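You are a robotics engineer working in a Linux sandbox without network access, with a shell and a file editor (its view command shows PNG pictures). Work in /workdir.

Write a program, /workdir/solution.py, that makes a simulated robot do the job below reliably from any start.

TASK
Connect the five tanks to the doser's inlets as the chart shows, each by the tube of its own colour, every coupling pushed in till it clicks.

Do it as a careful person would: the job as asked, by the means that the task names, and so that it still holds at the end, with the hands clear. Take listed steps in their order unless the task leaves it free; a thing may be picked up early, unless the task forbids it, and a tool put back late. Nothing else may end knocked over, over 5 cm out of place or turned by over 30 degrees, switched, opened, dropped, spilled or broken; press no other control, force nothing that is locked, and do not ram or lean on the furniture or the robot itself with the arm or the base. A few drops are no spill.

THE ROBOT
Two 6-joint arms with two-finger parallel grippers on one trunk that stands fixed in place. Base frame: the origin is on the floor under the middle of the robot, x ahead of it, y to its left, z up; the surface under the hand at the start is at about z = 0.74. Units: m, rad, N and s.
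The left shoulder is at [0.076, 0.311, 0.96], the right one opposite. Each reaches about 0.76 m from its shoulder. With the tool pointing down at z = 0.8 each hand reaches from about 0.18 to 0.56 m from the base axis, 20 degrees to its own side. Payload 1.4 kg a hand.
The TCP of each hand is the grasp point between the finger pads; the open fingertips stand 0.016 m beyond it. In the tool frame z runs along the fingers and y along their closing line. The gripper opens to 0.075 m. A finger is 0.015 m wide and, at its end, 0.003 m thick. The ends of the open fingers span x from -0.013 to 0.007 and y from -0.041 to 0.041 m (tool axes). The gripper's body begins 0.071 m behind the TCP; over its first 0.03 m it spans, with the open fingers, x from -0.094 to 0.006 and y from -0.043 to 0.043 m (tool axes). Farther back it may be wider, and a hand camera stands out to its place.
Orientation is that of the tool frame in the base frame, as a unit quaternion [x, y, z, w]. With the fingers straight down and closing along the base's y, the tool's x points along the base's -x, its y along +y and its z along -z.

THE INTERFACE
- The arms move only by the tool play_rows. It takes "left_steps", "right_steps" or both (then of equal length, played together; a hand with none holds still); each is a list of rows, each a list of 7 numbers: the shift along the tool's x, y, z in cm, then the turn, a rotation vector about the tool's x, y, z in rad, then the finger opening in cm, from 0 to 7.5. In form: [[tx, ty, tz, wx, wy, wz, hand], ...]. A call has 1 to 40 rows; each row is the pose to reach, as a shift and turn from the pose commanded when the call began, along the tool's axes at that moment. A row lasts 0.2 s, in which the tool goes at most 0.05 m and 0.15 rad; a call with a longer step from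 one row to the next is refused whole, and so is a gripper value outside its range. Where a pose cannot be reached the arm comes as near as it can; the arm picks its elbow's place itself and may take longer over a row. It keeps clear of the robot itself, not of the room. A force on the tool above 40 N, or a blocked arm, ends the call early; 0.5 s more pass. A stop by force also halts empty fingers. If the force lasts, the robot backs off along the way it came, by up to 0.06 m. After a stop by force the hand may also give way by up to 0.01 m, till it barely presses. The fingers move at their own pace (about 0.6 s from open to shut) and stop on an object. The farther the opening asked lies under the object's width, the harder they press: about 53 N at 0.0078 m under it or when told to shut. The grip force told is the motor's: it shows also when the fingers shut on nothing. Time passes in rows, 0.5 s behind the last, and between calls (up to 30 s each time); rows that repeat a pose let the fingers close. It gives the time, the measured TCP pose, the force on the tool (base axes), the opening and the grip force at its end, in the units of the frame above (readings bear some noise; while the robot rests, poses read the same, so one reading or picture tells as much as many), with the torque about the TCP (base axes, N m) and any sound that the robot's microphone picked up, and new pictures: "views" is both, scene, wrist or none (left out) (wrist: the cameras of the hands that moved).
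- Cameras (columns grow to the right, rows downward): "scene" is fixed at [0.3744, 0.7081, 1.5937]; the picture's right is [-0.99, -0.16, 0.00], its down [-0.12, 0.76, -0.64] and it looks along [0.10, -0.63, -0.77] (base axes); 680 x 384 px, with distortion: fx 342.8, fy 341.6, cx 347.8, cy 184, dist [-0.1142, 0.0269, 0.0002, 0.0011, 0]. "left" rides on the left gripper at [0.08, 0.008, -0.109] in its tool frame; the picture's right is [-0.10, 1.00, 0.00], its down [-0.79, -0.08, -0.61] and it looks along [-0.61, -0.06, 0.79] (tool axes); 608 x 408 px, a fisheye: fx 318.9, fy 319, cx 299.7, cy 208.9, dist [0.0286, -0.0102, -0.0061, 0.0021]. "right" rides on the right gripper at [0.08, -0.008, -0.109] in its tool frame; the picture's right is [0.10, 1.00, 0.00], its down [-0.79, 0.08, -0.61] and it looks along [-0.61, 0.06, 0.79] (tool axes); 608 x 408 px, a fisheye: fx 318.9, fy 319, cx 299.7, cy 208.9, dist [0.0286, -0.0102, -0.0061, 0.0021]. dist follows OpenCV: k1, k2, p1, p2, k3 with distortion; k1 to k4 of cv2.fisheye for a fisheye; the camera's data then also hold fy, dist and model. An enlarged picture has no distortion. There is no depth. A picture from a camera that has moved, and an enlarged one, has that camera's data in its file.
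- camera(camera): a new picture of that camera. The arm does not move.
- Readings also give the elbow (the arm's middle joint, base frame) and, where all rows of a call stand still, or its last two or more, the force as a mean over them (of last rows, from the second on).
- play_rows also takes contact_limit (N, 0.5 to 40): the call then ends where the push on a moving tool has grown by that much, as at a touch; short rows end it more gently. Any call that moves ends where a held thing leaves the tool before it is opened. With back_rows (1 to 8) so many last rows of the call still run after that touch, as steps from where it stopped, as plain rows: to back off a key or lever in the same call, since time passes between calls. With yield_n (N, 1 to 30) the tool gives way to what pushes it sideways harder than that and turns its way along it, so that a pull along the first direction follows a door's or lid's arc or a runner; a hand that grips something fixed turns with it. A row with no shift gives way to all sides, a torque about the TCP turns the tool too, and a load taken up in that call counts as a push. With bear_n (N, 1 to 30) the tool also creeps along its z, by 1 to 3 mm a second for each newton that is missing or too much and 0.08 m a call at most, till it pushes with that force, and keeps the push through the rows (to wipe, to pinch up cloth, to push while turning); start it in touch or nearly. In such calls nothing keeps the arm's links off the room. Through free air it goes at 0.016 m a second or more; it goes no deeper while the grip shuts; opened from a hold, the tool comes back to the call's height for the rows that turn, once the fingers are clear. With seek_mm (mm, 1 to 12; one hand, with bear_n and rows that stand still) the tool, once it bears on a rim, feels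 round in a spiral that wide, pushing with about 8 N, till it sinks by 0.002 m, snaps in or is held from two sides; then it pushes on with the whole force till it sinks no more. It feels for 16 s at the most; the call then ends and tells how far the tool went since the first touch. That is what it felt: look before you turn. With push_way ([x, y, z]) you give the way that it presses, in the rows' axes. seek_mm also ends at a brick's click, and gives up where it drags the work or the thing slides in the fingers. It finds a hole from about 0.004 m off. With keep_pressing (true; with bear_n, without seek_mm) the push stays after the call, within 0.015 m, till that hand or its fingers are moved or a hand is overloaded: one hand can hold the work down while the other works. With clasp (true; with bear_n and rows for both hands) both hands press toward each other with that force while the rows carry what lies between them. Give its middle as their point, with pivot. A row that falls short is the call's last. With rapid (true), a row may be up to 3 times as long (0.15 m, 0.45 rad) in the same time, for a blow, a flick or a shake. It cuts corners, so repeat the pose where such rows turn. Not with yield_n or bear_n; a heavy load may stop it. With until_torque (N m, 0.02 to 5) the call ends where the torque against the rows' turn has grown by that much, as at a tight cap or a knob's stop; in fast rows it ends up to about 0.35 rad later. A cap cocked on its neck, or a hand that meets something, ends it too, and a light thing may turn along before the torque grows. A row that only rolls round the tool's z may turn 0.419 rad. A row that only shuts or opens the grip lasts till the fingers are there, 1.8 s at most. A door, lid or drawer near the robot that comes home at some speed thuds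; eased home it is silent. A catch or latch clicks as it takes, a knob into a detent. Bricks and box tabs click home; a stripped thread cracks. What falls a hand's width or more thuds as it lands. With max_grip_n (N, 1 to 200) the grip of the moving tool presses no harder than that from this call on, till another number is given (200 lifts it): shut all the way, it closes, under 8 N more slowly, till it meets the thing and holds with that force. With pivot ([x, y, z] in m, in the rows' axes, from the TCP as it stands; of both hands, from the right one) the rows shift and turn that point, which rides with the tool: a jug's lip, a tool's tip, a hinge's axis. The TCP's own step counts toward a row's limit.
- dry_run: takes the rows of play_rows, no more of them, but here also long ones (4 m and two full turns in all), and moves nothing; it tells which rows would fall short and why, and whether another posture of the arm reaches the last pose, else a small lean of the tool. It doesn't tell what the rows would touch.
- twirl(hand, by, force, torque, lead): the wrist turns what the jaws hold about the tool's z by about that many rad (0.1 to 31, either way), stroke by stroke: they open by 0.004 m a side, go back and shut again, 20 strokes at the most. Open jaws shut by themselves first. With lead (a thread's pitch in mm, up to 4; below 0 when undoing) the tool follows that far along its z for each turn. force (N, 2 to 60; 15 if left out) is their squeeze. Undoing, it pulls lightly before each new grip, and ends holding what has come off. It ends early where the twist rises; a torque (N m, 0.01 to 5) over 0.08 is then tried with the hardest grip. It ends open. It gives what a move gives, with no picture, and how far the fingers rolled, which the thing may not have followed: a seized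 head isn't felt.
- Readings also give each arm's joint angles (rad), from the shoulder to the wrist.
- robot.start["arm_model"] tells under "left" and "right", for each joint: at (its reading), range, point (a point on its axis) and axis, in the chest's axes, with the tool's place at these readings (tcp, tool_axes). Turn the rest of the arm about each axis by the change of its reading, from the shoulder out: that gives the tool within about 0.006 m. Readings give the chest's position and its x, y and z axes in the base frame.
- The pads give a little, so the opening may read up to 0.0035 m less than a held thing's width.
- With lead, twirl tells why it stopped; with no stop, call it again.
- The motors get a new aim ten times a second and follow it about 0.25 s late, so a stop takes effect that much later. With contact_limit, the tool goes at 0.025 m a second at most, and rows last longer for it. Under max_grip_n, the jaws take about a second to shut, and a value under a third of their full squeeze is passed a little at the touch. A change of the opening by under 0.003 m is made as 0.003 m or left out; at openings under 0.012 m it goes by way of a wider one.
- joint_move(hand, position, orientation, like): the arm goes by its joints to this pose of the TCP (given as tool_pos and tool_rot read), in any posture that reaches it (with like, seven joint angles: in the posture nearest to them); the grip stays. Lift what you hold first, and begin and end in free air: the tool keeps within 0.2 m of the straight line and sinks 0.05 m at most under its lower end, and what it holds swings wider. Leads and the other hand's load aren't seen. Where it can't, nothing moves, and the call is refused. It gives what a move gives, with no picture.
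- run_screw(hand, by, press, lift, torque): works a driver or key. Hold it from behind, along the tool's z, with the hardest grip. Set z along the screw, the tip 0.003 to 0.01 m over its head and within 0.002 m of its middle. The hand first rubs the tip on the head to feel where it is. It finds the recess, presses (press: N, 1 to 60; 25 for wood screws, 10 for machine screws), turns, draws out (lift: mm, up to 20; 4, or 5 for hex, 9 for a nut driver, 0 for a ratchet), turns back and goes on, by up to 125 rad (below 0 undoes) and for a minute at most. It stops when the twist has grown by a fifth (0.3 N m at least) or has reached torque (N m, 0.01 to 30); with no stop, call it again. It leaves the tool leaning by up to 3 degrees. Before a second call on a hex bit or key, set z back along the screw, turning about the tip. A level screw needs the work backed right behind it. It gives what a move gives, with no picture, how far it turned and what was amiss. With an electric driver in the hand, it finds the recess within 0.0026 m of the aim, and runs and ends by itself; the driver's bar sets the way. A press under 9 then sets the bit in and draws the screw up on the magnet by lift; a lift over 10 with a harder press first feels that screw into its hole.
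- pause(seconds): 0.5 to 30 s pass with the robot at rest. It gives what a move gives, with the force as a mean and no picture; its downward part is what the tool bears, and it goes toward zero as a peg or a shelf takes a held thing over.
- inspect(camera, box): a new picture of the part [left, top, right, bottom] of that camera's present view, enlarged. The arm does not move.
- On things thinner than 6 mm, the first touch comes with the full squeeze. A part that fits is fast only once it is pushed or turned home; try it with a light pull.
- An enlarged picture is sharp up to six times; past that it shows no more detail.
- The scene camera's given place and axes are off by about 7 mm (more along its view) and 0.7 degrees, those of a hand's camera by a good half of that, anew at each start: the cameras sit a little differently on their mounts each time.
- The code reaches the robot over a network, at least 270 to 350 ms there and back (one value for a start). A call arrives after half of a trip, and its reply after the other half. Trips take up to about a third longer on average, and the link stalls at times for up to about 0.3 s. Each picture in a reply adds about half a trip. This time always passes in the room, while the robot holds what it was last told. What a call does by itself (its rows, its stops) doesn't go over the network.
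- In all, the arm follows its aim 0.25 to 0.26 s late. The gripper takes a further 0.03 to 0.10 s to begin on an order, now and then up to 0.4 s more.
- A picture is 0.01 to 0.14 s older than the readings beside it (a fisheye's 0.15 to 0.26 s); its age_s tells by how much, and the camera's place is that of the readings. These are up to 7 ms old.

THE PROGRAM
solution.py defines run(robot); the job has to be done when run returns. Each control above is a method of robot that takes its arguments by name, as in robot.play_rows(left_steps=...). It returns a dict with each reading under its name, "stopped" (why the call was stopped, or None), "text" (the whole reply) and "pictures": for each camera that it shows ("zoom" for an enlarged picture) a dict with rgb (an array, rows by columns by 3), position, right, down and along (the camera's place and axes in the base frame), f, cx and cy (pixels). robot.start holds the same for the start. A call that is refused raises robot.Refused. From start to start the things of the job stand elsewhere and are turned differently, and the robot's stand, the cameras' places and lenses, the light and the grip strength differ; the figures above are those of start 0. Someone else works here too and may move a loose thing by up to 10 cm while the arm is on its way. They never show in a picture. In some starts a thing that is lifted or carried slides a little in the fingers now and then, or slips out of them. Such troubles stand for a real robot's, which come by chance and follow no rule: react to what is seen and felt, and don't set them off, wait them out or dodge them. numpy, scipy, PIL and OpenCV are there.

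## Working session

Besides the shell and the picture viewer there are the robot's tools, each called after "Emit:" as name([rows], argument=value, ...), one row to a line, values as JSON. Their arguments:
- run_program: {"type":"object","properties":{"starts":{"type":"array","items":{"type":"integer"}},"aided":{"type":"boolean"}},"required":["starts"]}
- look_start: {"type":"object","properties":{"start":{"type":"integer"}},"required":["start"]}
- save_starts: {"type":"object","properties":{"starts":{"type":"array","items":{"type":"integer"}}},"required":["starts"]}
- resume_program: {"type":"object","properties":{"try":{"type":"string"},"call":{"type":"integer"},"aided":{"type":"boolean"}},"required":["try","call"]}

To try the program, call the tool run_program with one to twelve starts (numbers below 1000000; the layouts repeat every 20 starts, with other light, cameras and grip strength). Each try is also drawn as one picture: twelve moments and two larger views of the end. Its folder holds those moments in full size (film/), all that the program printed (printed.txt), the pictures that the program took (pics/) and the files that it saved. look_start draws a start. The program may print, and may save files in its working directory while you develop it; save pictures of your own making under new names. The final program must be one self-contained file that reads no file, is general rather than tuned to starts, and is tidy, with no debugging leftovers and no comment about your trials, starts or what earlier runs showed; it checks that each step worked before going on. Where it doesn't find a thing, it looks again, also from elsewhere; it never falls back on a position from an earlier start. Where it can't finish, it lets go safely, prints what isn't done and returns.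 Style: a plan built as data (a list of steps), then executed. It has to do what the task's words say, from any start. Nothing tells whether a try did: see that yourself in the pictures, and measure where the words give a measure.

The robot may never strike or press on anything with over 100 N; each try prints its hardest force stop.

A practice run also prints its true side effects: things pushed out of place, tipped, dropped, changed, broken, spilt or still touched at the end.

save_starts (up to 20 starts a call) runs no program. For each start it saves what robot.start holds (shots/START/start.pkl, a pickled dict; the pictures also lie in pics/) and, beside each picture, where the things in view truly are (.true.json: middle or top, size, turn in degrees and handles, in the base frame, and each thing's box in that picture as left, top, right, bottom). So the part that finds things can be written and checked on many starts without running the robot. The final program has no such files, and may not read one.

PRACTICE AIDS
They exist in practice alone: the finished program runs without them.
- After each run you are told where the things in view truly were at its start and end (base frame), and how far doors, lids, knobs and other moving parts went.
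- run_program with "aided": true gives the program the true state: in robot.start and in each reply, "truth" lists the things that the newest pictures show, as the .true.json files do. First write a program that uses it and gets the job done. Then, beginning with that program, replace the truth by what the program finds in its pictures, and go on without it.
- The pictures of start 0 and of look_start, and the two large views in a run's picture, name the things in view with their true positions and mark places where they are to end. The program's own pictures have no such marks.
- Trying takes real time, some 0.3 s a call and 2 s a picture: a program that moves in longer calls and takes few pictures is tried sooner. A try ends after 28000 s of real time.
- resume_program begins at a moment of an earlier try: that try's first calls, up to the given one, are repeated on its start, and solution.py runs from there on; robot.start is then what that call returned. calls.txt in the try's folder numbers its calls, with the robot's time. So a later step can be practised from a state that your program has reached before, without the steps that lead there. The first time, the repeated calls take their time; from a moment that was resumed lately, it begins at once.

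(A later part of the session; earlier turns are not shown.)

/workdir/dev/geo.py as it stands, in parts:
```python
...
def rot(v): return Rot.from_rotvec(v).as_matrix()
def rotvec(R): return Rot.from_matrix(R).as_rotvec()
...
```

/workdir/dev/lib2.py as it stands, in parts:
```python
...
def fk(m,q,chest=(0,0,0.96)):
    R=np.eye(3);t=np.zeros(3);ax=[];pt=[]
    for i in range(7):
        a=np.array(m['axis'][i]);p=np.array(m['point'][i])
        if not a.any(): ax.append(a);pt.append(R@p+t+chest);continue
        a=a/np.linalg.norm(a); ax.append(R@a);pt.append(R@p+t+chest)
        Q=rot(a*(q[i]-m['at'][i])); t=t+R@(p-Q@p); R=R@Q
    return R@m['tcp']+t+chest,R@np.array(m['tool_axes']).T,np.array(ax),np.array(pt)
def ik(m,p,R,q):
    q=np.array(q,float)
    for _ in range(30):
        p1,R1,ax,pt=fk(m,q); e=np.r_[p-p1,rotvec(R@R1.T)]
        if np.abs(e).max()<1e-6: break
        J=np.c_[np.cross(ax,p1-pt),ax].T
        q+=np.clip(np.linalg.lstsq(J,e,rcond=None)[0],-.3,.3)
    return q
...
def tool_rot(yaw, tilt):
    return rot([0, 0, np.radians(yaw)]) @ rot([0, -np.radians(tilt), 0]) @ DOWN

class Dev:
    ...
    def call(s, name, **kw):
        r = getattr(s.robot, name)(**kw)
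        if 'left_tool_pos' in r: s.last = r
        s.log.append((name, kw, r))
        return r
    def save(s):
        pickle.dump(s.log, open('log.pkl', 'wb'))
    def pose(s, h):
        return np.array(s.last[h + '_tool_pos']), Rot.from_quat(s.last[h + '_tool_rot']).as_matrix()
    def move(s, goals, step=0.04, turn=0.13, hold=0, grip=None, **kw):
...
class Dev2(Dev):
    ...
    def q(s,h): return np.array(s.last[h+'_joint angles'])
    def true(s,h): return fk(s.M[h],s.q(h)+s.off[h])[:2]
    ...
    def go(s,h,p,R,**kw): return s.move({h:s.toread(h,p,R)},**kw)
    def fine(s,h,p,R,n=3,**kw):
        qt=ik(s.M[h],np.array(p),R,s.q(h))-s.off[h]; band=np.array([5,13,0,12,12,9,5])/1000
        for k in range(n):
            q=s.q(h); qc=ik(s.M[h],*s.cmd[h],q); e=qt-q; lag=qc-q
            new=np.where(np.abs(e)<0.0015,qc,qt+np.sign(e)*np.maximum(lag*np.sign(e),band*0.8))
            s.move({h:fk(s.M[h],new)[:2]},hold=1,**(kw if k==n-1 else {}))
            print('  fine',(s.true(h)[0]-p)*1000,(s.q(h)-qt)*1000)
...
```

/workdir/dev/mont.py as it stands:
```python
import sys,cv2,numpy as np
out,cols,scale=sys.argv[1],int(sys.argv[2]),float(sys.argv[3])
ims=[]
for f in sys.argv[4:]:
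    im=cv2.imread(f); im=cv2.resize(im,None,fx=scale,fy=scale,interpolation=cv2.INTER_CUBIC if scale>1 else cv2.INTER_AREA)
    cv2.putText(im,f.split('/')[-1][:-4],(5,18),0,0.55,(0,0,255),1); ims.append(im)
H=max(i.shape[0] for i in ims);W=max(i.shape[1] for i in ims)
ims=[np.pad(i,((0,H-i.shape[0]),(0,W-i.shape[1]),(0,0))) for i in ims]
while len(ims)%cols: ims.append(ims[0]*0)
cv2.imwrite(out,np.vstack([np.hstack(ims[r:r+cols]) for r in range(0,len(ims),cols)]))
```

```bash
cd /workdir; cat dev/e3.py; head -12 runs/007_start0/calls.txt; head -c 1500 runs/005_start0/printed.txt; cat tmp/t13.py
```

```text
def run(robot):
    d = Dev2(robot); h='left'
    d.move({'left': d.toread('left',[0.33, 0.10, 0.86], tool_rot(0, 0)), 'right': d.toread('right',[0.33, -0.10, 0.88], tool_rot(90, 50))}, views='wrist', hold=2)
    d.call('inspect', camera='right', box=[170, 90, 430, 350])
    d.go(h,[0.33, 0.10, 0.86], tool_rot(0, 0),grip=1.5,hold=4)
    d.call('inspect', camera='right', box=[170, 90, 430, 350])
    d.call('inspect', camera='right', box=[260, 120, 360, 220])
    d.go(h,[0.33, 0.13, 0.86], tool_rot(80, 0),grip=1.5,hold=2)
    d.call('inspect', camera='right', box=[170, 90, 430, 350])
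    d.go(h,[0.33, 0.13, 0.86], tool_rot(80, 0),grip=7.5,hold=4)
    d.call('inspect', camera='right', box=[170, 90, 430, 350])
    d.go('right',[0.33, -0.2, 0.9], tool_rot(0, 20))
    a=np.radians(83); u=np.array([np.cos(a),np.sin(a),0]); c=np.array([0.421,0.45,0.7475])-0.002*u; R=tool_rot(83,35)
    P=c+[0,0,0.010]-0.008*u
    d.go(h,P+[0,0,0.06],R,grip=3.5,hold=2,views='wrist'); d.rep('above',h,'purple')
    d.fine(h,P+[0,0,0.02],R,views='wrist'); d.rep('near',h)
    d.call('inspect', camera=h, box=[240, 90, 360, 210])
    d.go(h,P+[0,0,-0.025],R,contact_limit=5,step=0.004,views='wrist'); d.rep('touch',h,'purple')
    d.call('inspect', camera=h, box=[240, 90, 360, 210])
    d.cmd[h]=d.pose(h)
    d.move({h:d.cmd[h]},grip=0,hold=5,views='wrist'); d.rep('shut',h,'purple')
    d.call('inspect', camera=h, box=[240, 90, 360, 210])
    d.go(h,P+[0,0,0.06],R,hold=2,views='both'); d.rep('lift',h,'purple')
    d.call('inspect', camera=h, box=[240, 90, 360, 210])
    d.go(h,[0.44,0.112,0.80],tool_rot(0,35),hold=2,views='both',step=0.025); d.rep('front',h,'purple')
    d.fine(h,[0.45,0.112,0.795],tool_rot(0,35),views='wrist'); d.rep('front',h,'purple')
    d.call('inspect', camera=h, box=[240, 90, 360, 210])
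    d.save()
1 3.9 s play_rows
2 4.6 s inspect
3 7.0 s play_rows
4 7.3 s inspect
5 7.8 s inspect
6 11.4 s play_rows
7 11.7 s inspect
8 14.2 s play_rows
9 14.6 s inspect
10 18.2 s play_rows
11 21.3 s play_rows
12 22.9 s play_rows
above 21.3 p [414.4 437.6 817.1] F [-1.2, -0.4, 0.0] w 0.035 0.0 stop None []
     [([0.421, 0.45, 0.747], -7.0, 90, [0.738, 0.756]), ([0.348, -0.13, 0.747], -4.0, 90, [0.738, 0.756])]
  fine [-3.4 -1.5 -2.1] [ 3.   0.8 -0.   9.4 -0.6  2.9  1.8]
  fine [-3.6 -0.4 -3.1] [-2.   3.8 -0.   7.4 -0.6 -2.1  0.8]
  fine [2.7 0.2 0.2] [ 1.   2.8 -0.  -4.6 -5.6 -0.1 -1.2]
near 25.4 p [422.5 440.3 777.7] F [-0.1, 0.6, -0.9] w 0.035 0.0 stop None []
touch 29.2 p [426.4 441.6 757.8] F [-1.1, -0.5, 0.6] w 0.035 0.1 stop stopped in row 11 (left hand): the force on the tool changed by as much as was asked; the commanded pose now lies on the row's line, as far along as the tool got ["stopped in row 11 (left hand): the force on the tool changed by as much as was asked; the commanded pose now lies on the row's line, as far along as the tool got"]
     [([0.421, 0.45, 0.747], -7.0, 90, [0.738, 0.756]), ([0.348, -0.13, 0.747], -4.0, 90, [0.738, 0.756])]
shut 32.0 p [424.5 441.2 757.7] F [-0.9, 1.2, -0.4] w 0.0133 52.8 stop None []
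     [([0.42, 0.45, 0.747], -7.0, 90, [0.738, 0.756]), ([0.348, -0.131, 0.748], -3.0, 90, [0.739, 0.756])]
lift 34.3 p [414.  439.5 810. ] F [-0.6, 0.3, -1.0] w 0.0133 52.7 stop None []
     [([0.409, 0.447, 0.8], -7.0, 89, [0.791, 0.809]), ([0.348, -0.131, 0.748], -5.0, 90, [0.739, 0.756])]
front 39.2 p [435.5 114.8 799.3] F [-1.3, 1.3, -0.1] w 0.0133 53.7 stop None []
     [([0.438, 0.114, 0.788], -89.0, 89, [0.779, 0.797]), ([0.35, -0.273, 0.748], 35.0, 90, [0.737, 0import sys; sys.path.insert(0,'dev'); sys.path.insert(0,'tmp')
from t4 import *
np.set_printoptions(precision=1,suppress=True,linewidth=220)
B=pickle.load(open('tmp/B.pkl','rb'))
G={'004_start0':(.505,.215),'004_start5':(.455,.315),'004_start13':(.505,.215)}
def grav(M,q):
    p,R,ax,pt=fk(M,q); ms=[(1.2,pt[3],1),(1.0,(pt[3]+pt[4])/2,3),(0.5,pt[4],3),(0.4,pt[5],4),(0.9,p+R@[-0.044,0,-0.11],6)]
    return np.array([sum(m*np.cross(c-pt[j],[0,0,-9.8])@ax[j] for m,c,k in ms if k>=j) for j in range(7)])
J6=[0,1,3,4,5,6]
for run in G:
  for hi in range(2):
    obs=[o for o in B[run] if o['h']==hi and len(o['U'])]
    for o in obs:
        K=o['K']; S=np.c_[np.full(len(K),G[run][0]),G[run][1]-0.33*K[:,0]+(2-K[:,1])*(0.052-0.002*K[:,0]),np.full(len(K),.79)]
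        v=o['v'];o['P']=np.vstack([o['X'],S]); g=grav(o['M'],v['q'])[J6]; s=np.clip((v['q']-o['qprev'])/0.02,-1,1)[J6]
        p,R,ax,pt=fk(o['M'],v['q']); ax=ax[J6];pt=pt[J6]; c=v['cam'].p; tw=np.c_[np.cross(ax,c-pt),ax]; Z=np.zeros((3,3)); q=v['q'][J6]
        lk=np.array([pt[2]-pt[1],pt[3]-pt[2],R[:,2]]); lk/=np.linalg.norm(lk,axis=1,keepdims=True)
        o['T']={'off':(tw,.04),'mt':(np.c_[R.T,Z],.006),'mr':(np.c_[Z,R.T],.007),'sag':((tw*g[:,None])[1:5],.01),'bl':(-tw*s[:,None],.005),
          'base':(np.r_[np.c_[np.eye(3),Z],np.c_[np.cross(np.eye(3),c-pt[0]),np.eye(3)][:2]],.005),'len':(np.c_[lk,Z][:2],.003),'gain':(tw*(q-[0,.4,2,.5,1.6,0])[:,None],.03),
          'sin':(np.r_[tw*np.sin(2*q)[:,None],tw*np.cos(2*q)[:,None]],.02)}
    for names in ('off mt mr bl','off mt mr bl sag','off mt mr bl base','off mt mr bl gain','off mt mr bl len','off mt mr bl sag base len gain','off mt mr bl sag base len gain sin'):
        ks=names.split(); pr=np.concatenate([[obs[0]['T'][k][1]]*len(obs[0]['T'][k][0]) for k in ks]); x=np.zeros(len(pr))
        for it in range(8):
            A=[];b=[]
            for o in obs:
                v=o['v']; T=np.vstack([o['T'][k][0] for k in ks]); e=x[12:]@T[12:]
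                p,R=truecam(o['M'],v['q'],v['cam'],v['p'],v['Rt'],x[:12])
                f=lambda e:(o['cam'].proj_c((o['P']-p-e[:3])@(rot(e[3:])@R))-o['U']).ravel()
                r=f(e); A.append(np.array([(f(e+1e-6*d)-r)/1e-6 for d in np.eye(6)]).T@T.T); b.append(r)
            A=np.vstack(A);b=np.concatenate(b); w=(1/0.4)/np.sqrt(1+(b/(1.0 if it>2 else 20))**2)
            x-=np.linalg.lstsq(np.r_[A*w[:,None],np.diag(1/pr)],np.r_[b*w,x/pr],rcond=None)[0]
        i=0;txt=''
        for k in ks:
            n=len(obs[0]['T'][k][0]); txt+=f' {k}{x[i:i+n]*(1000 if k in("mt","base","len","bl","sag") else 100 if k=="gain" else 57.3)}' if (len(ks)==8 or k==ks[-1]) and k!='sin' else ''; i+=n
        print(run[4:],hi,np.percentile(np.abs(b),[50,90]).round(2).tolist(),txt)
```

```bash
cd /workdir; cat > dev/e7.py <<'E'
KP=np.array([80,80,1e9,80,10,10,10.])
T=47
def run(robot):
    d = Dev2(robot); h='left'; M=d.M[h]
    def cpl():
        t=[t for t in d.last['truth'] if t['name']=='purple coupling' and t['centre'][1]>0][0]; return np.array(t['centre'])
    def rep(t):
        d.rep(t,h,'purple'); p,R=d.true(h); print('    tilt',np.degrees(np.arccos(-R[2,2])).round(1),d.last[h+'_torque'])
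    a=np.radians(83); u=np.array([np.cos(a),np.sin(a),0]); c=np.array([0.421,0.45,0.7475])-0.002*u; R=tool_rot(83,T)
    P=c+[0,0,0.010]-0.010*u
    d.go(h,P+[0,0,0.06],R,grip=3.5,hold=2,views='wrist'); rep('above')
    d.fine(h,P+[0,0,0.02],R,views='wrist'); rep('near')
    d.go(h,P+[0,0,-0.025],R,contact_limit=5,step=0.004,views='both'); rep('touch')
    d.call('inspect', camera='scene', box=[300, 250, 420, 370])
    d.cmd[h]=d.pose(h)
    d.move({h:d.cmd[h]},grip=0,hold=5,views='wrist'); rep('shut')
    d.go(h,P+[0,0,0.06],R,hold=2,views='both'); rep('lift')
    R=tool_rot(0,T)
    d.go(h,[0.44,0.112,0.80],R,hold=2,views='both',step=0.025); rep('front')
    d.go('right',[0.41,-0.04,0.84],tool_rot(75,45),hold=2,views='wrist')
    for goal in ([0.46,0.111,0.790],[0.470,0.111,0.790],[0.475,0.111,0.790],[0.477,0.111,0.790],[0.478,0.111,0.790],[0.478,0.111,0.790],[0.478,0.111,0.790]):
        d.move({h:d.cmd[h]},views='wrist')
        d.go(h,fk(M,ik(M,*d.cmd[h],d.q(h))+d.off[h])[0]+(goal-cpl()),R,hold=2,views='wrist'); rep('aim')
    d.call('inspect', camera='right', box=[230, 110, 370, 250])
    d.call('inspect', camera='left', box=[240, 110, 360, 230])
    q0=d.q(h); qc=ik(M,*d.cmd[h],q0); p,Rt,ax,pt=fk(M,q0+d.off[h]); tip=cpl()+[0.025,0,0]
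    Jv=np.cross(ax,tip-pt).T; Jw=ax.T; J=np.r_[Jv,Jw]
    adv=np.linalg.lstsq(J,[1,0,0,0,0,0],rcond=None)[0]
    for F,s in ((0.7,0.002),(1.5,0.005),(2.5,0.008),(3.5,0.012),(5,0.014),(7,0.016),(9,0.016),(11,0.016),(13,0.016),(15,0.016),(17,0.016),(19,0.016),(22,0.016)):
        d.move({h:fk(M,qc+adv*s+Jv.T@[F,0,0]/KP)[:2]},hold=1,views='wrist',turn=0.03); rep(f'push {F}')
        if d.last['stopped'] or 'click' in d.last['text']: break
    print(d.last['text'])
    d.call('inspect', camera='right', box=[230, 110, 370, 250])
    d.save()
E
cat dev/lib2.py dev/e7.py > solution.py
```

```text
(no output)
```

Emit:
run_program(starts=[0], aided=true)

```text
start 0: the program ran to its end; ended at 65 s after 39 calls; force stops 0; side effects: blue feed a on the floor; purple feed a is still touched; picture: runs/009_start0/film.png
truly, at the start (base frame, m): green tube middle [0.478, -0.095, 0.743]; green coupling middle [0.483, 0.198, 0.747], turned -1.0 degrees; green coupling middle [0.471, -0.388, 0.747], turned -1.0 degrees; yellow tube middle [0.446, 0.011, 0.744]; yellow coupling middle [0.467, 0.302, 0.747], turned -2.0 degrees; yellow coupling middle [0.407, -0.279, 0.747], turned -6.0 degrees; blue tube middle [0.382, -0.088, 0.743]; blue coupling middle [0.33, 0.195, 0.747], turned 24.0 degrees; blue coupling middle [0.388, -0.38, 0.747], turned 3.0 degrees; red tube middle [0.438, -0.001, 0.743]; red coupling middle [0.409, 0.287, 0.747], turned -1.0 degrees; red coupling middle [0.454, -0.287, 0.747], turned -10.0 degrees; purple tube middle [0.382, 0.16, 0.744]; purple coupling middle [0.421, 0.45, 0.747], turned -7.0 degrees; purple coupling middle [0.348, -0.13, 0.747], turned -4.0 degrees
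truly, at the end (base frame, m): green tube middle [0.478, -0.095, 0.743]; green coupling middle [0.483, 0.198, 0.747], turned -1.0 degrees; green coupling middle [0.471, -0.388, 0.747], turned -1.0 degrees; yellow tube middle [0.446, 0.011, 0.744]; yellow coupling middle [0.467, 0.302, 0.747], turned -2.0 degrees; blue tube middle [0.23, -0.383, 0.009]; red tube middle [0.438, -0.001, 0.743]; red coupling middle [0.409, 0.287, 0.747], turned -1.0 degrees; purple tube middle [0.293, 0.101, 0.647]; purple coupling middle [0.494, 0.111, 0.79], turned -91.0 degrees
h 5 52.4 p [483.4 113.8 800.6] F [-7.2, 0.1, 0.6] w 0.0133 53.1 stop None []
     [([0.488, 0.111, 0.79], -91.0, 90, [0.781, 0.799])]
    tilt 46.7 [-0.01, 0.02, 0.02]
push 7 54.0 p [484.6 113.3 800.6] F [-10.1, 0.1, 1.3] w 0.0133 52.6 stop None []
     [([0.488, 0.111, 0.79], -91.0, 90, [0.781, 0.799])]
    tilt 46.8 [-0.03, -0.04, 0.06]
push 9 55.6 p [485.5 113.6 801.3] F [-13.4, 1.0, 1.2] w 0.0133 52.9 stop None []
     [([0.489, 0.111, 0.79], -91.0, 90, [0.781, 0.799])]
    tilt 46.7 [-0.04, 0.02, -0.01]
push 11 57.3 p [486.6 114.1 801.3] F [-14.8, 0.2, 1.8] w 0.0133 53.0 stop None []
     [([0.489, 0.111, 0.79], -91.0, 90, [0.781, 0.799])]
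    tilt 46.8 [-0.04, 0.04, 0.02]
push 13 58.8 p [487.  114.  801.6] F [-15.7, 1.3, 1.2] w 0.0133 53.7 stop None []
     [([0.489, 0.111, 0.79], -91.0, 90, [0.781, 0.799])]
    tilt 46.8 [0.0, 0.04, 0.01]
push 15 60.4 p [487.4 113.8 801.9] F [-16.8, -0.4, 0.5] w 0.0133 53.3 stop None []
     [([0.489, 0.111, 0.79], -91.0, 90, [0.781, 0.799])]
    tilt 46.9 [0.02, 0.1, 0.03]
push 17 62.0 p [488.7 113.4 802.6] F [-18.3, 0.9, 1.1] w 0.0133 53.1 stop None []
     [([0.49, 0.111, 0.79], -91.0, 90, [0.781, 0.799])]
    tilt 47.2 [0.01, 0.12, 0.04]
push 19 64.1 p [488.4 113.4 800.1] F [0.9, -0.9, -1.5] w 0.0133 52.7 stop stopped in row 3 (left hand): the arm was blocked; the commanded pose is now the measured one ['heard: snap', 'stops so far: 1', 'stopped in row 3 (left hand): the arm was blocked; the commanded pose is now the measured one']
     [([0.494, 0.111, 0.79], -91.0, 90, [0.781, 0.799])]
    tilt 46.5 [0.08, 0.05, -0.01]
clock: 64.1
left_tool_pos: [0.4859, 0.1153, 0.7915]
left_tool_rot: [0.0, 0.926, 0.012, 0.376]
left_contact_force: [0.9, -0.9, -1.5]
left_torque: [0.08, 0.05, -0.01]
left_width: 0.0133
left_finger_force: 52.7
left_joint angles: [0.506, 0.592, 0.0, 2.021, -0.168, 1.936, 0.37]
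left_elbow: [0.206, 0.2189, 1.1789]
right_tool_pos: [0.4082, -0.0457, 0.8415]
right_tool_rot: [-0.575, 0.729, 0.222, 0.298]
right_contact_force: [0.0, -0.3, 0.3]
right_torque: [0.03, 0.02, -0.01]
right_width: 0.075
right_finger_force: 0.1
right_joint angles: [0.492, 0.408, 0.0, 2.032, 0.124, 1.044, -0.682]
right_elbow: [0.1699, -0.2411, 1.2022]
left joints allow a turn about the tool's z of: [2.443, -1.571]
chest position: [0.0, 0.0001, 0.96]
chest axes: [[1.0, 0.0, 0.0], [0.0, 1.0, 0.0], [0.0, 0.0, 1.0]]
heard: snap
stops so far: 1
stopped in row 3 (left hand): the arm was blocked; the commanded pose is now the measured one
```

```bash
cd /workdir; d=$(ls -d runs/* | tail -1); cut -c1-150 $d/printed.txt | sed 's/, (\[0.3.*//' | paste - - - | cut -c1-250 | head -32
```

```text
above 3.7 p [420.4 436.7 820.4] F [-0.1, -0.2, -0.3] w 0.035 0.1 stop None []	     [([0.421, 0.45, 0.747], -7.0, 90, [0.738, 0.756])	    tilt 46.5 [0.0, 0.02, -0.02]
  fine [-1.3 -1.1 -2. ] [ 2.2  3.1  0.   4.4 -2.8 -0.5  2.8]	  fine [-1.5 -0.4 -1.7] [ 0.2  3.1  0.   2.4  0.2 -0.5  0.8]	  fine [-0.9 -0.  -0.7] [ 0.2  3.1  0.  -2.6  7.2  1.5  4.8]
near 7.8 p [418.6 438.1 776.8] F [-0.5, -0.1, -0.3] w 0.035 0.0 stop None []	     [([0.421, 0.45, 0.747], -7.0, 90, [0.738, 0.756])	    tilt 47.0 [-0.01, -0.02, 0.01]
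touch 11.0 p [420.8 439.2 756.7] F [0.0, 0.5, 0.8] w 0.035 0.1 stop stopped in row 11 (left hand): the force on the tool changed by as much as was ask	     [([0.421, 0.45, 0.747], -7.0, 90, [0.738, 0.756])	    tilt 47.1 [-0.04, -0.02, -0.02]
shut 14.1 p [420.6 439.1 756.3] F [-0.2, 0.1, 0.1] w 0.0133 52.9 stop None []	     [([0.417, 0.452, 0.747], -8.0, 90, [0.738, 0.757])	    tilt 47.1 [-0.01, 0.0, 0.0]
lift 16.0 p [415.7 438.5 809.3] F [-0.5, -0.3, -0.6] w 0.0133 52.9 stop None []	     [([0.412, 0.451, 0.801], -8.0, 90, [0.791, 0.81])	    tilt 46.9 [-0.01, -0.02, 0.0]
front 20.3 p [438.9 118.3 798.9] F [-1.9, 1.1, 0.1] w 0.0133 53.0 stop None []	     [([0.445, 0.119, 0.789], -89.0, 90, [0.78, 0.798]), ([0.167, -0.078, 0.388], -56.0, 14, [0.362, 0.415])]	    tilt 46.5 [0.01, -0.03, 0.02]
aim 27.2 p [452.7 109.3 800. ] F [-1.1, 0.8, -0.3] w 0.0133 53.1 stop None []	     [([0.459, 0.109, 0.79], -90.0, 91, [0.781, 0.8])]	    tilt 47.0 [0.02, -0.02, 0.01]
aim 30.0 p [460.5 108.8 799.9] F [-1.3, 0.3, 0.6] w 0.0133 53.1 stop None []	     [([0.466, 0.107, 0.79], -90.0, 91, [0.781, 0.799])]	    tilt 46.9 [-0.01, -0.02, 0.02]
aim 32.9 p [469.7 112.6 801. ] F [-1.2, 0.3, 0.2] w 0.0133 53.1 stop None []	     [([0.475, 0.111, 0.791], -90.0, 91, [0.782, 0.8])]	    tilt 47.1 [-0.02, 0.01, 0.03]
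aim 35.6 p [472.  111.8 800.1] F [-1.1, -0.2, 0.3] w 0.0133 52.3 stop None []	     [([0.478, 0.11, 0.79], -90.0, 91, [0.781, 0.799])]	    tilt 47.1 [-0.01, 0.01, 0.01]
aim 38.4 p [472.3 112.7 800.1] F [-2.4, 0.5, -0.3] w 0.0133 53.4 stop None []	     [([0.478, 0.11, 0.79], -90.0, 91, [0.781, 0.799])]	    tilt 47.1 [0.0, -0.04, 0.01]
aim 41.2 p [473.  113.1 799.7] F [-1.0, -1.1, -0.2] w 0.0133 52.8 stop None []	     [([0.478, 0.111, 0.79], -90.0, 91, [0.781, 0.799])]	    tilt 47.0 [0.04, -0.01, 0.01]
aim 44.1 p [473.  113.1 799.7] F [-1.1, 0.4, 0.6] w 0.0133 52.8 stop None []	     [([0.479, 0.111, 0.79], -90.0, 91, [0.781, 0.799])]	    tilt 47.0 [-0.04, -0.03, 0.03]
push 0.7 46.5 p [475.9 114.8 801.3] F [-0.6, 0.6, -0.6] w 0.0133 53.1 stop None []	     [([0.481, 0.113, 0.791], -90.0, 91, [0.782, 0.8])]	    tilt 47.1 [0.03, 0.02, 0.01]
push 1.5 47.9 p [477.6 113.8 800.6] F [-2.5, 0.3, 0.9] w 0.0133 53.3 stop None []	     [([0.482, 0.111, 0.79], -90.0, 90, [0.781, 0.799])]	    tilt 47.0 [0.01, 0.04, 0.03]
push 2.5 49.4 p [478.5 113.3 799.8] F [-4.9, 1.0, 0.6] w 0.0133 53.2 stop None []	     [([0.483, 0.111, 0.79], -90.0, 90, [0.781, 0.799])]	    tilt 46.7 [-0.02, -0.07, 0.02]
push 3.5 50.7 p [480.4 113.6 800.6] F [-9.4, 0.6, 3.0] w 0.0133 52.6 stop None []	     [([0.485, 0.111, 0.79], -91.0, 90, [0.781, 0.799])]	    tilt 46.5 [0.01, -0.08, 0.01]
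push 5 52.4 p [483.4 113.8 800.6] F [-7.2, 0.1, 0.6] w 0.0133 53.1 stop None []	     [([0.488, 0.111, 0.79], -91.0, 90, [0.781, 0.799])]	    tilt 46.7 [-0.01, 0.02, 0.02]
push 7 54.0 p [484.6 113.3 800.6] F [-10.1, 0.1, 1.3] w 0.0133 52.6 stop None []	     [([0.488, 0.111, 0.79], -91.0, 90, [0.781, 0.799])]	    tilt 46.8 [-0.03, -0.04, 0.06]
push 9 55.6 p [485.5 113.6 801.3] F [-13.4, 1.0, 1.2] w 0.0133 52.9 stop None []	     [([0.489, 0.111, 0.79], -91.0, 90, [0.781, 0.799])]	    tilt 46.7 [-0.04, 0.02, -0.01]
push 11 57.3 p [486.6 114.1 801.3] F [-14.8, 0.2, 1.8] w 0.0133 53.0 stop None []	     [([0.489, 0.111, 0.79], -91.0, 90, [0.781, 0.799])]	    tilt 46.8 [-0.04, 0.04, 0.02]
push 13 58.8 p [487.  114.  801.6] F [-15.7, 1.3, 1.2] w 0.0133 53.7 stop None []	     [([0.489, 0.111, 0.79], -91.0, 90, [0.781, 0.799])]	    tilt 46.8 [0.0, 0.04, 0.01]
push 15 60.4 p [487.4 113.8 801.9] F [-16.8, -0.4, 0.5] w 0.0133 53.3 stop None []	     [([0.489, 0.111, 0.79], -91.0, 90, [0.781, 0.799])]	    tilt 46.9 [0.02, 0.1, 0.03]
push 17 62.0 p [488.7 113.4 802.6] F [-18.3, 0.9, 1.1] w 0.0133 53.1 stop None []	     [([0.49, 0.111, 0.79], -91.0, 90, [0.781, 0.799])]	    tilt 47.2 [0.01, 0.12, 0.04]
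push 19 64.1 p [488.4 113.4 800.1] F [0.9, -0.9, -1.5] w 0.0133 52.7 stop stopped in row 3 (left hand): the arm was blocked; the commanded pose is now	     [([0.494, 0.111, 0.79], -91.0, 90, [0.781, 0.799])]	    tilt 46.5 [0.08, 0.05, -0.01]
clock: 64.1	left_tool_pos: [0.4859, 0.1153, 0.7915]	left_tool_rot: [0.0, 0.926, 0.012, 0.376]
left_contact_force: [0.9, -0.9, -1.5]	left_torque: [0.08, 0.05, -0.01]	left_width: 0.0133
left_finger_force: 52.7	left_joint angles: [0.506, 0.592, 0.0, 2.021, -0.168, 1.936, 0.37]	left_elbow: [0.206, 0.2189, 1.1789]
right_tool_pos: [0.4082, -0.0457, 0.8415]	right_tool_rot: [-0.575, 0.729, 0.222, 0.298]	right_contact_force: [0.0, -0.3, 0.3]
right_torque: [0.03, 0.02, -0.01]	right_width: 0.075	right_finger_force: 0.1
right_joint angles: [0.492, 0.408, 0.0, 2.032, 0.124, 1.044, -0.682]	right_elbow: [0.1699, -0.2411, 1.2022]	left joints allow a turn about the tool's z of: [2.443, -1.571]
```

```bash
cd /workdir; ls runs/009_start0/film runs/009_start0/pics | head -60 | tr '\n' ' '
```

```text
runs/009_start0/film: 00_0s.png 01_5s.png 02_11s.png 03_16s.png 04_20s.png 05_26s.png 06_37s.png 07_42s.png 08_48s.png 09_54s.png 10_60s.png 11_65s.png  runs/009_start0/pics: 000_left.json 000_left.png 000_right.json 000_right.png 000_scene.json 000_scene.png 001_left.json 001_left.png 005_left.json 005_left.png 006_left.json 006_left.png 006_scene.json 006_scene.png 007_zoom.json 007_zoom.png 008_left.json 008_left.png 009_left.json 009_left.png 009_scene.json 009_scene.png 010_left.json 010_left.png 010_scene.json 010_scene.png 011_right.json 011_right.png 012_left.json 012_left.png 014_left.json 014_left.png 015_left.json 015_left.png 016_left.json 016_left.png 017_left.json 017_left.png 019_left.json 019_left.png 020_left.json 020_left.png 021_left.json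 021_left.png 022_left.json 
```

View /workdir/runs/009_start0/film.png

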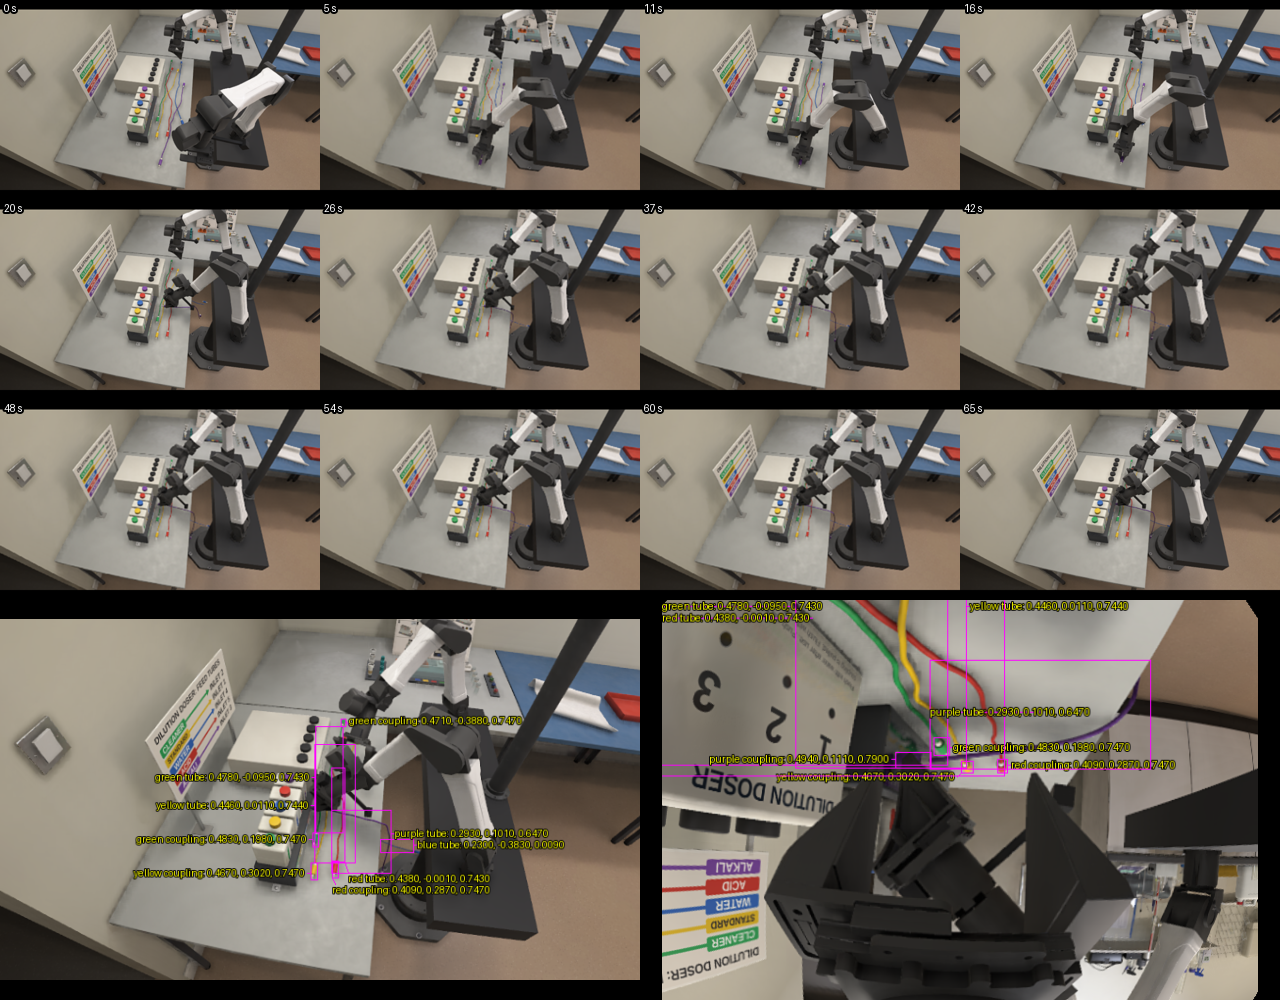

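```bash
cd /workdir; ls runs/003_start0/pics/*.png | tr '\n' ' '; python3 dev/mont.py tmp/m.jpg 2 1.0 runs/009_start0/pics/{001_left,006_left,009_left,010_left}.png runs/009_start0/pics/{007_zoom,010_scene}.png
```

```text
runs/003_start0/pics/000_left.png runs/003_start0/pics/000_right.png runs/003_start0/pics/000_scene.png runs/003_start0/pics/001_left.png runs/003_start0/pics/001_right.png runs/003_start0/pics/001_scene.png runs/003_start0/pics/002_left.png runs/003_start0/pics/002_right.png runs/003_start0/pics/002_scene.png runs/003_start0/pics/003_left.png runs/003_start0/pics/003_right.png runs/003_start0/pics/003_scene.png runs/003_start0/pics/004_left.png runs/003_start0/pics/004_right.png runs/003_start0/pics/004_scene.png runs/003_start0/pics/005_left.png runs/003_start0/pics/005_right.png runs/003_start0/pics/005_scene.png runs/003_start0/pics/006_zoom.png runs/003_start0/pics/007_zoom.png runs/003_start0/pics/008_left.png runs/003_start0/pics/008_right.png runs/003_start0/pics/009_left.png runs/003_start0/pics/009_right.png runs/003_start0/pics/011_left.png runs/003_start0/pics/011_right.png runs/003_start0/pics/011_scene.png runs/003_start0/pics/012_zoom.png runs/003_start0/pics/013_zoom.png 
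```

View /workdir/tmp/m.jpg

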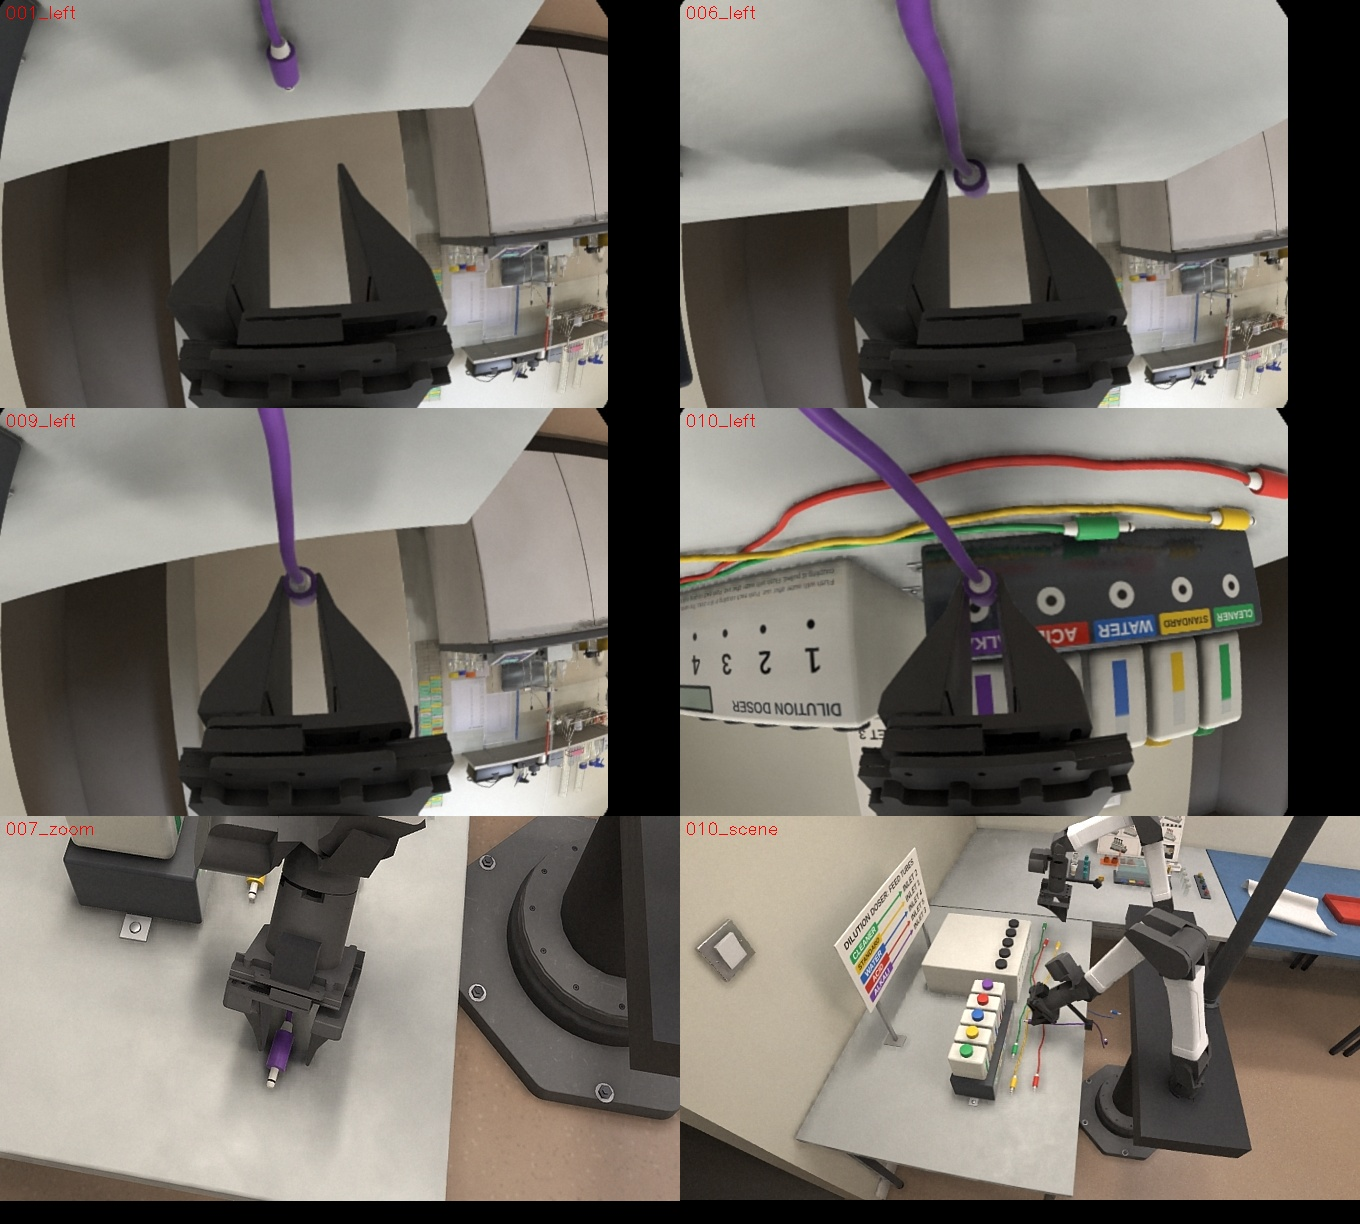

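```bash
cd /workdir; sed -n 22,30p runs/009_start0/calls.txt; cat > dev/e8.py <<'E'
KP=np.array([80,80,1e9,80,10,10,10.])
def run(robot):
    d = Dev2(robot); h='left'; d.grip[h]=0; M=d.M[h]; R=tool_rot(0,47)
    def cpl():
        t=[t for t in d.last['truth'] if t['name']=='purple coupling' and t['centre'][1]>0][0]; return np.array(t['centre']),t
    def rep(t):
        r=d.last; p,R=d.true(h); c,tt=cpl()
        print(t,r['clock'],'c',c*1000,tt['yaw'],tt['tilt'],'p',p*1000,'tilt',np.degrees(np.arccos(-R[2,2])).round(1),'F',r[h+'_contact_force'],r[h+'_torque'],[l[:150] for l in r['text'].split('\n') if not l.startswith(('left_','right','chest','clock','left joints'))])
    d.call('play_rows',left_steps=[[0]*7],views='wrist'); rep('begin')
    for F in (4,10,16,20,24,28):
        Rm=d.pose(h)[1]
        d.call('play_rows',left_steps=[[0]*7]*12,bear_n=F,push_way=[float(v) for v in Rm.T@[1,0,0]],keep_pressing=True,views='wrist'); rep(f'bear {F}')
        if 'snap' in d.last['text']: break
    d.call('play_rows',left_steps=[[0]*7]*3,views='wrist'); rep('still')
    d.call('play_rows',left_steps=[[0]*6+[2.2]]*4,views='wrist'); rep('open')
    d.call('inspect', camera='right', box=[230, 110, 370, 250])
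    d.save()
E
cat dev/lib2.py dev/e8.py > solution.py
```

```text
22 41.2 s play_rows
23 42.5 s play_rows
24 44.1 s play_rows
25 44.6 s inspect
26 45.0 s inspect
27 46.5 s play_rows
28 47.9 s play_rows
29 49.4 s play_rows
30 50.7 s play_rows
```

Emit:
resume_program(try="009_start0", call=25, aided=true)

```text
start 0: the program ran to its end; ended at 68 s after 10 calls; force stops 1, the hardest at 41 N; side effects: blue feed a on the floor; picture: runs/010_start0/film.png
truly, at the start (base frame, m): green tube middle [0.478, -0.095, 0.743]; green coupling middle [0.483, 0.198, 0.747], turned -1.0 degrees; green coupling middle [0.471, -0.388, 0.747], turned -1.0 degrees; yellow tube middle [0.446, 0.011, 0.744]; yellow coupling middle [0.467, 0.302, 0.747], turned -2.0 degrees; yellow coupling middle [0.407, -0.279, 0.747], turned -6.0 degrees; blue tube middle [0.382, -0.088, 0.743]; blue coupling middle [0.33, 0.195, 0.747], turned 24.0 degrees; blue coupling middle [0.388, -0.38, 0.747], turned 3.0 degrees; red tube middle [0.438, -0.001, 0.743]; red coupling middle [0.409, 0.287, 0.747], turned -1.0 degrees; red coupling middle [0.454, -0.287, 0.747], turned -10.0 degrees; purple tube middle [0.382, 0.16, 0.744]; purple coupling middle [0.421, 0.45, 0.747], turned -7.0 degrees; purple coupling middle [0.348, -0.13, 0.747], turned -4.0 degrees
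truly, at the end (base frame, m): green tube middle [0.478, -0.095, 0.743]; green coupling middle [0.483, 0.198, 0.747], turned -1.0 degrees; green coupling middle [0.471, -0.388, 0.747], turned -1.0 degrees; yellow tube middle [0.446, 0.011, 0.744]; yellow coupling middle [0.467, 0.302, 0.747], turned -2.0 degrees; blue tube middle [0.23, -0.383, 0.009]; red tube middle [0.438, -0.001, 0.743]; red coupling middle [0.409, 0.287, 0.747], turned -1.0 degrees; red coupling middle [0.454, -0.287, 0.747], turned -10.0 degrees; purple tube middle [0.292, 0.101, 0.643]; purple coupling middle [0.486, 0.112, 0.79], turned -93.0 degrees
begin 45.8 c [479. 111. 790.] -90.0 91 p [473.  113.1 799.7] tilt 47.0 F [-1.8, 0.3, 0.8] [0.02, -0.02, 0.01] []
bear 4 49.2 c [483. 111. 790.] -90.0 90 p [477.8 113.5 800.2] tilt 46.0 F [-6.3, 1.9, 2.5] [-0.05, -0.14, 0.07] []
bear 10 52.6 c [483. 111. 790.] -91.0 88 p [479.  113.4 800.9] tilt 44.5 F [-12.0, 1.5, 8.0] [-0.04, -0.27, 0.09] []
bear 16 56.0 c [488. 112. 791.] -91.0 86 p [484.9 114.  802. ] tilt 42.4 F [-18.1, 3.0, 12.2] [0.0, -0.36, 0.06] []
bear 20 59.4 c [488. 112. 792.] -91.0 85 p [486.5 114.  802.6] tilt 40.0 F [-21.5, 2.6, 16.6] [0.0, -0.41, 0.12] []
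bear 24 62.8 c [488. 112. 790.] -94.0 89 p [489.3 114.5 801.7] tilt 35.4 F [-25.9, 1.5, 17.8] [0.02, -0.57, 0.15] []
bear 28 64.2 c [486. 112. 791.] -93.0 88 p [483.  114.3 802.2] tilt 34.3 F [0.0, 0.2, -0.8] [0.0, 0.03, 0.0] ['stops so far: 1, the hardest at 41 N', 'stopped in row 3 (left hand): the force on the tool passed its limit at 41 N (the readings are from after the stop); the commanded pose is now the mea']
still 65.8 c [486. 112. 791.] -93.0 88 p [483.4 114.  802.4] tilt 34.4 F [-2.0, 0.2, 0.4] [0.04, -0.01, 0.03] ['stops so far: 1, the hardest at 41 N']
open 67.8 c [486. 112. 790.] -93.0 91 p [484.2 113.2 802.4] tilt 34.7 F [-0.9, 0.6, 1.5] [0.04, -0.14, 0.03] ['stops so far: 1, the hardest at 41 N']
```

```bash
cd /workdir; d=$(ls -d runs/* | tail -1); cat $d/printed.txt
```

```text
begin 45.8 c [479. 111. 790.] -90.0 91 p [473.  113.1 799.7] tilt 47.0 F [-1.8, 0.3, 0.8] [0.02, -0.02, 0.01] []
bear 4 49.2 c [483. 111. 790.] -90.0 90 p [477.8 113.5 800.2] tilt 46.0 F [-6.3, 1.9, 2.5] [-0.05, -0.14, 0.07] []
bear 10 52.6 c [483. 111. 790.] -91.0 88 p [479.  113.4 800.9] tilt 44.5 F [-12.0, 1.5, 8.0] [-0.04, -0.27, 0.09] []
bear 16 56.0 c [488. 112. 791.] -91.0 86 p [484.9 114.  802. ] tilt 42.4 F [-18.1, 3.0, 12.2] [0.0, -0.36, 0.06] []
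bear 20 59.4 c [488. 112. 792.] -91.0 85 p [486.5 114.  802.6] tilt 40.0 F [-21.5, 2.6, 16.6] [0.0, -0.41, 0.12] []
bear 24 62.8 c [488. 112. 790.] -94.0 89 p [489.3 114.5 801.7] tilt 35.4 F [-25.9, 1.5, 17.8] [0.02, -0.57, 0.15] []
bear 28 64.2 c [486. 112. 791.] -93.0 88 p [483.  114.3 802.2] tilt 34.3 F [0.0, 0.2, -0.8] [0.0, 0.03, 0.0] ['stops so far: 1, the hardest at 41 N', 'stopped in row 3 (left hand): the force on the tool passed its limit at 41 N (the readings are from after the stop); the commanded pose is now the mea']
still 65.8 c [486. 112. 791.] -93.0 88 p [483.4 114.  802.4] tilt 34.4 F [-2.0, 0.2, 0.4] [0.04, -0.01, 0.03] ['stops so far: 1, the hardest at 41 N']
open 67.8 c [486. 112. 790.] -93.0 91 p [484.2 113.2 802.4] tilt 34.7 F [-0.9, 0.6, 1.5] [0.04, -0.14, 0.03] ['stops so far: 1, the hardest at 41 N']
```

```bash
cd /workdir; cat > tmp/t20.py <<'E'
import sys; sys.path.insert(0,'dev')
from geo import *
np.set_printoptions(precision=1,suppress=True,linewidth=220)
M=pickle.load(open('shots/0/start.pkl','rb'))['arm_model']['left']
print({k:np.round(v,4).tolist() for k,v in M.items()})
for run in ('007_start0','009_start0'):
    L=pickle.load(open(f'runs/{run}/log.pkl','rb'))
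    r=L[0][2]; p=np.array(r['left_tool_pos']);R=Rot.from_quat(r['left_tool_rot']).as_matrix()
    out=[]
    for n,kw,r in L[1:]:
        if 'left_steps' not in kw: continue
        s=kw['left_steps'][-1]; p=p+R@s[:3]/100; R=R@rot(s[3:6])
        pm=np.array(r['left_tool_pos']);Rm=Rot.from_quat(r['left_tool_rot']).as_matrix(); q=np.array(r['left_joint angles'])
        out.append((r['clock'],(p-pm)*1000,round(np.linalg.norm(p-pm)*1000),round(np.linalg.norm(rotvec(R@Rm.T)),3),(ik(M,p,R,q)-q)*1000,r['left_contact_force'],bool(r['stopped'])))
        if r['stopped'] and len(out)<8: p,R=pm,Rm
    for o in out[-7:]: print(*o)
E
python3 tmp/t20.py
```

```text
Traceback (most recent call last):
  File "/workdir/tmp/t20.py", line 5, in <module>
    print({k:np.round(v,4).tolist() for k,v in M.items()})
             ~~~~~~~~^^^^^
numpy._core._exceptions._UFuncOutputCastingError: Cannot cast ufunc 'multiply' output from dtype('float64') to dtype('bool') with casting rule 'same_kind'
```

```bash
cd /workdir; sed -i 's/^print({k.*/print(M)/' tmp/t20.py; python3 tmp/t20.py
```

```text
{'at': [-0.61156, 0.08796, 0.0, 1.54793, 1.49505, 1.59069, -0.60458], 'range': [[-2.58309, 3.01942], [-1.53589, 2.05949], [0.0, 0.0], [0.03491, 3.05433], [-1.53589, 1.53589], [0.03491, 3.10669], [-2.05949, 2.05949]], 'point': [[0.06, 0.3, -0.0409], [0.0764, 0.3115, 0.0], [0.0764, 0.3115, 0.0], [0.0954, 0.3248, 0.263], [0.2988, 0.4674, 0.3069], [0.3317, 0.4906, 0.2333], [0.2993, 0.4687, 0.1976]], 'axis': [[0.0, 0.0, -1.0], [-0.5741, 0.8188, 0.0], [0.0, 0.0, 0.0], [-0.5741, 0.8188, 0.0], [-0.5741, 0.8188, 0.0], [0.8187, 0.5741, 0.0106], [0.0027, -0.0224, 0.9997]], 'slides': [False, False, False, False, False, False, False], 'tcp': [0.2549, 0.4713, 0.0668], 'tool_axes': [[-1.0, -0.0071, 0.0025], [-0.0071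, 0.9997, 0.0224], [-0.0027, 0.0224, -0.9997]]}
64.2 [25.4 -3.5  5.8] 26 0.09 [-10.8  26.4  -0.  -31.3 -79.4  20.5   3.3] [-5.6, 0.8, 1.4] False
66.2 [36.  -4.4 12.7] 38 0.133 [ -15.7   24.7   -0.   -38.6 -112.1   29.4    3.7] [-10.3, 0.0, 1.6] False
67.8 [46.7 -5.4 22.2] 52 0.191 [ -18.8   19.1   -0.   -40.1 -157.    43.7    3.2] [-11.1, 0.7, 3.0] False
69.4 [58.1 -6.3 32.5] 67 0.245 [ -23.5   13.3   -0.   -48.7 -198.1   57.3    3.8] [-11.4, 0.4, 1.1] False
71.5 [69.2 -6.9 43.5] 82 0.299 [ -26.2    9.6   -0.   -55.4 -237.1   70.8    3.3] [-13.3, 0.9, 1.1] False
73.1 [79.7 -6.9 54.9] 97 0.352 [ -30.9    5.8    0.   -62.1 -277.1   82.4    4.9] [-14.7, 0.3, 0.5] False
75.4 [99.1 -6.5 73.8] 124 0.456 [ -38.     0.2    0.   -74.1 -357.6  113.8    9.7] [0.3, 0.6, -1.3] True
54.0 [44.  -4.5 33.1] 55 0.185 [ -25.5    2.7    0.   -49.8 -130.1   34.8   -1.5] [-10.1, 0.1, 1.3] False
55.6 [53.5 -5.1 43.5] 69 0.238 [ -28.3   -0.9   -0.   -53.4 -172.3   47.5   -1.2] [-13.4, 1.0, 1.2] False
57.3 [62.2 -5.3 54.6] 83 0.286 [ -31.    -6.6    0.   -60.  -206.5   59.2    0.2] [-14.8, 0.2, 1.8] False
58.8 [71.  -5.5 65.8] 97 0.337 [ -34.7  -10.3   -0.   -66.5 -244.7   72.9    0.5] [-15.7, 1.3, 1.2] False
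60.4 [79.5 -5.2 77.4] 111 0.387 [ -39.4  -13.9    0.   -75.1 -279.    84.6   -0.2] [-16.8, -0.4, 0.5] False
62.0 [86.7 -4.4 89.4] 125 0.434 [ -44.2  -18.6   -0.   -81.7 -311.2   94.3    0.2] [-18.3, 0.9, 1.1] False
64.1 [ 94.5  -3.3 103.4] 140 0.496 [ -44.9  -28.3    0.   -85.3 -354.4  120.     5.5] [0.9, -0.9, -1.5] True
```

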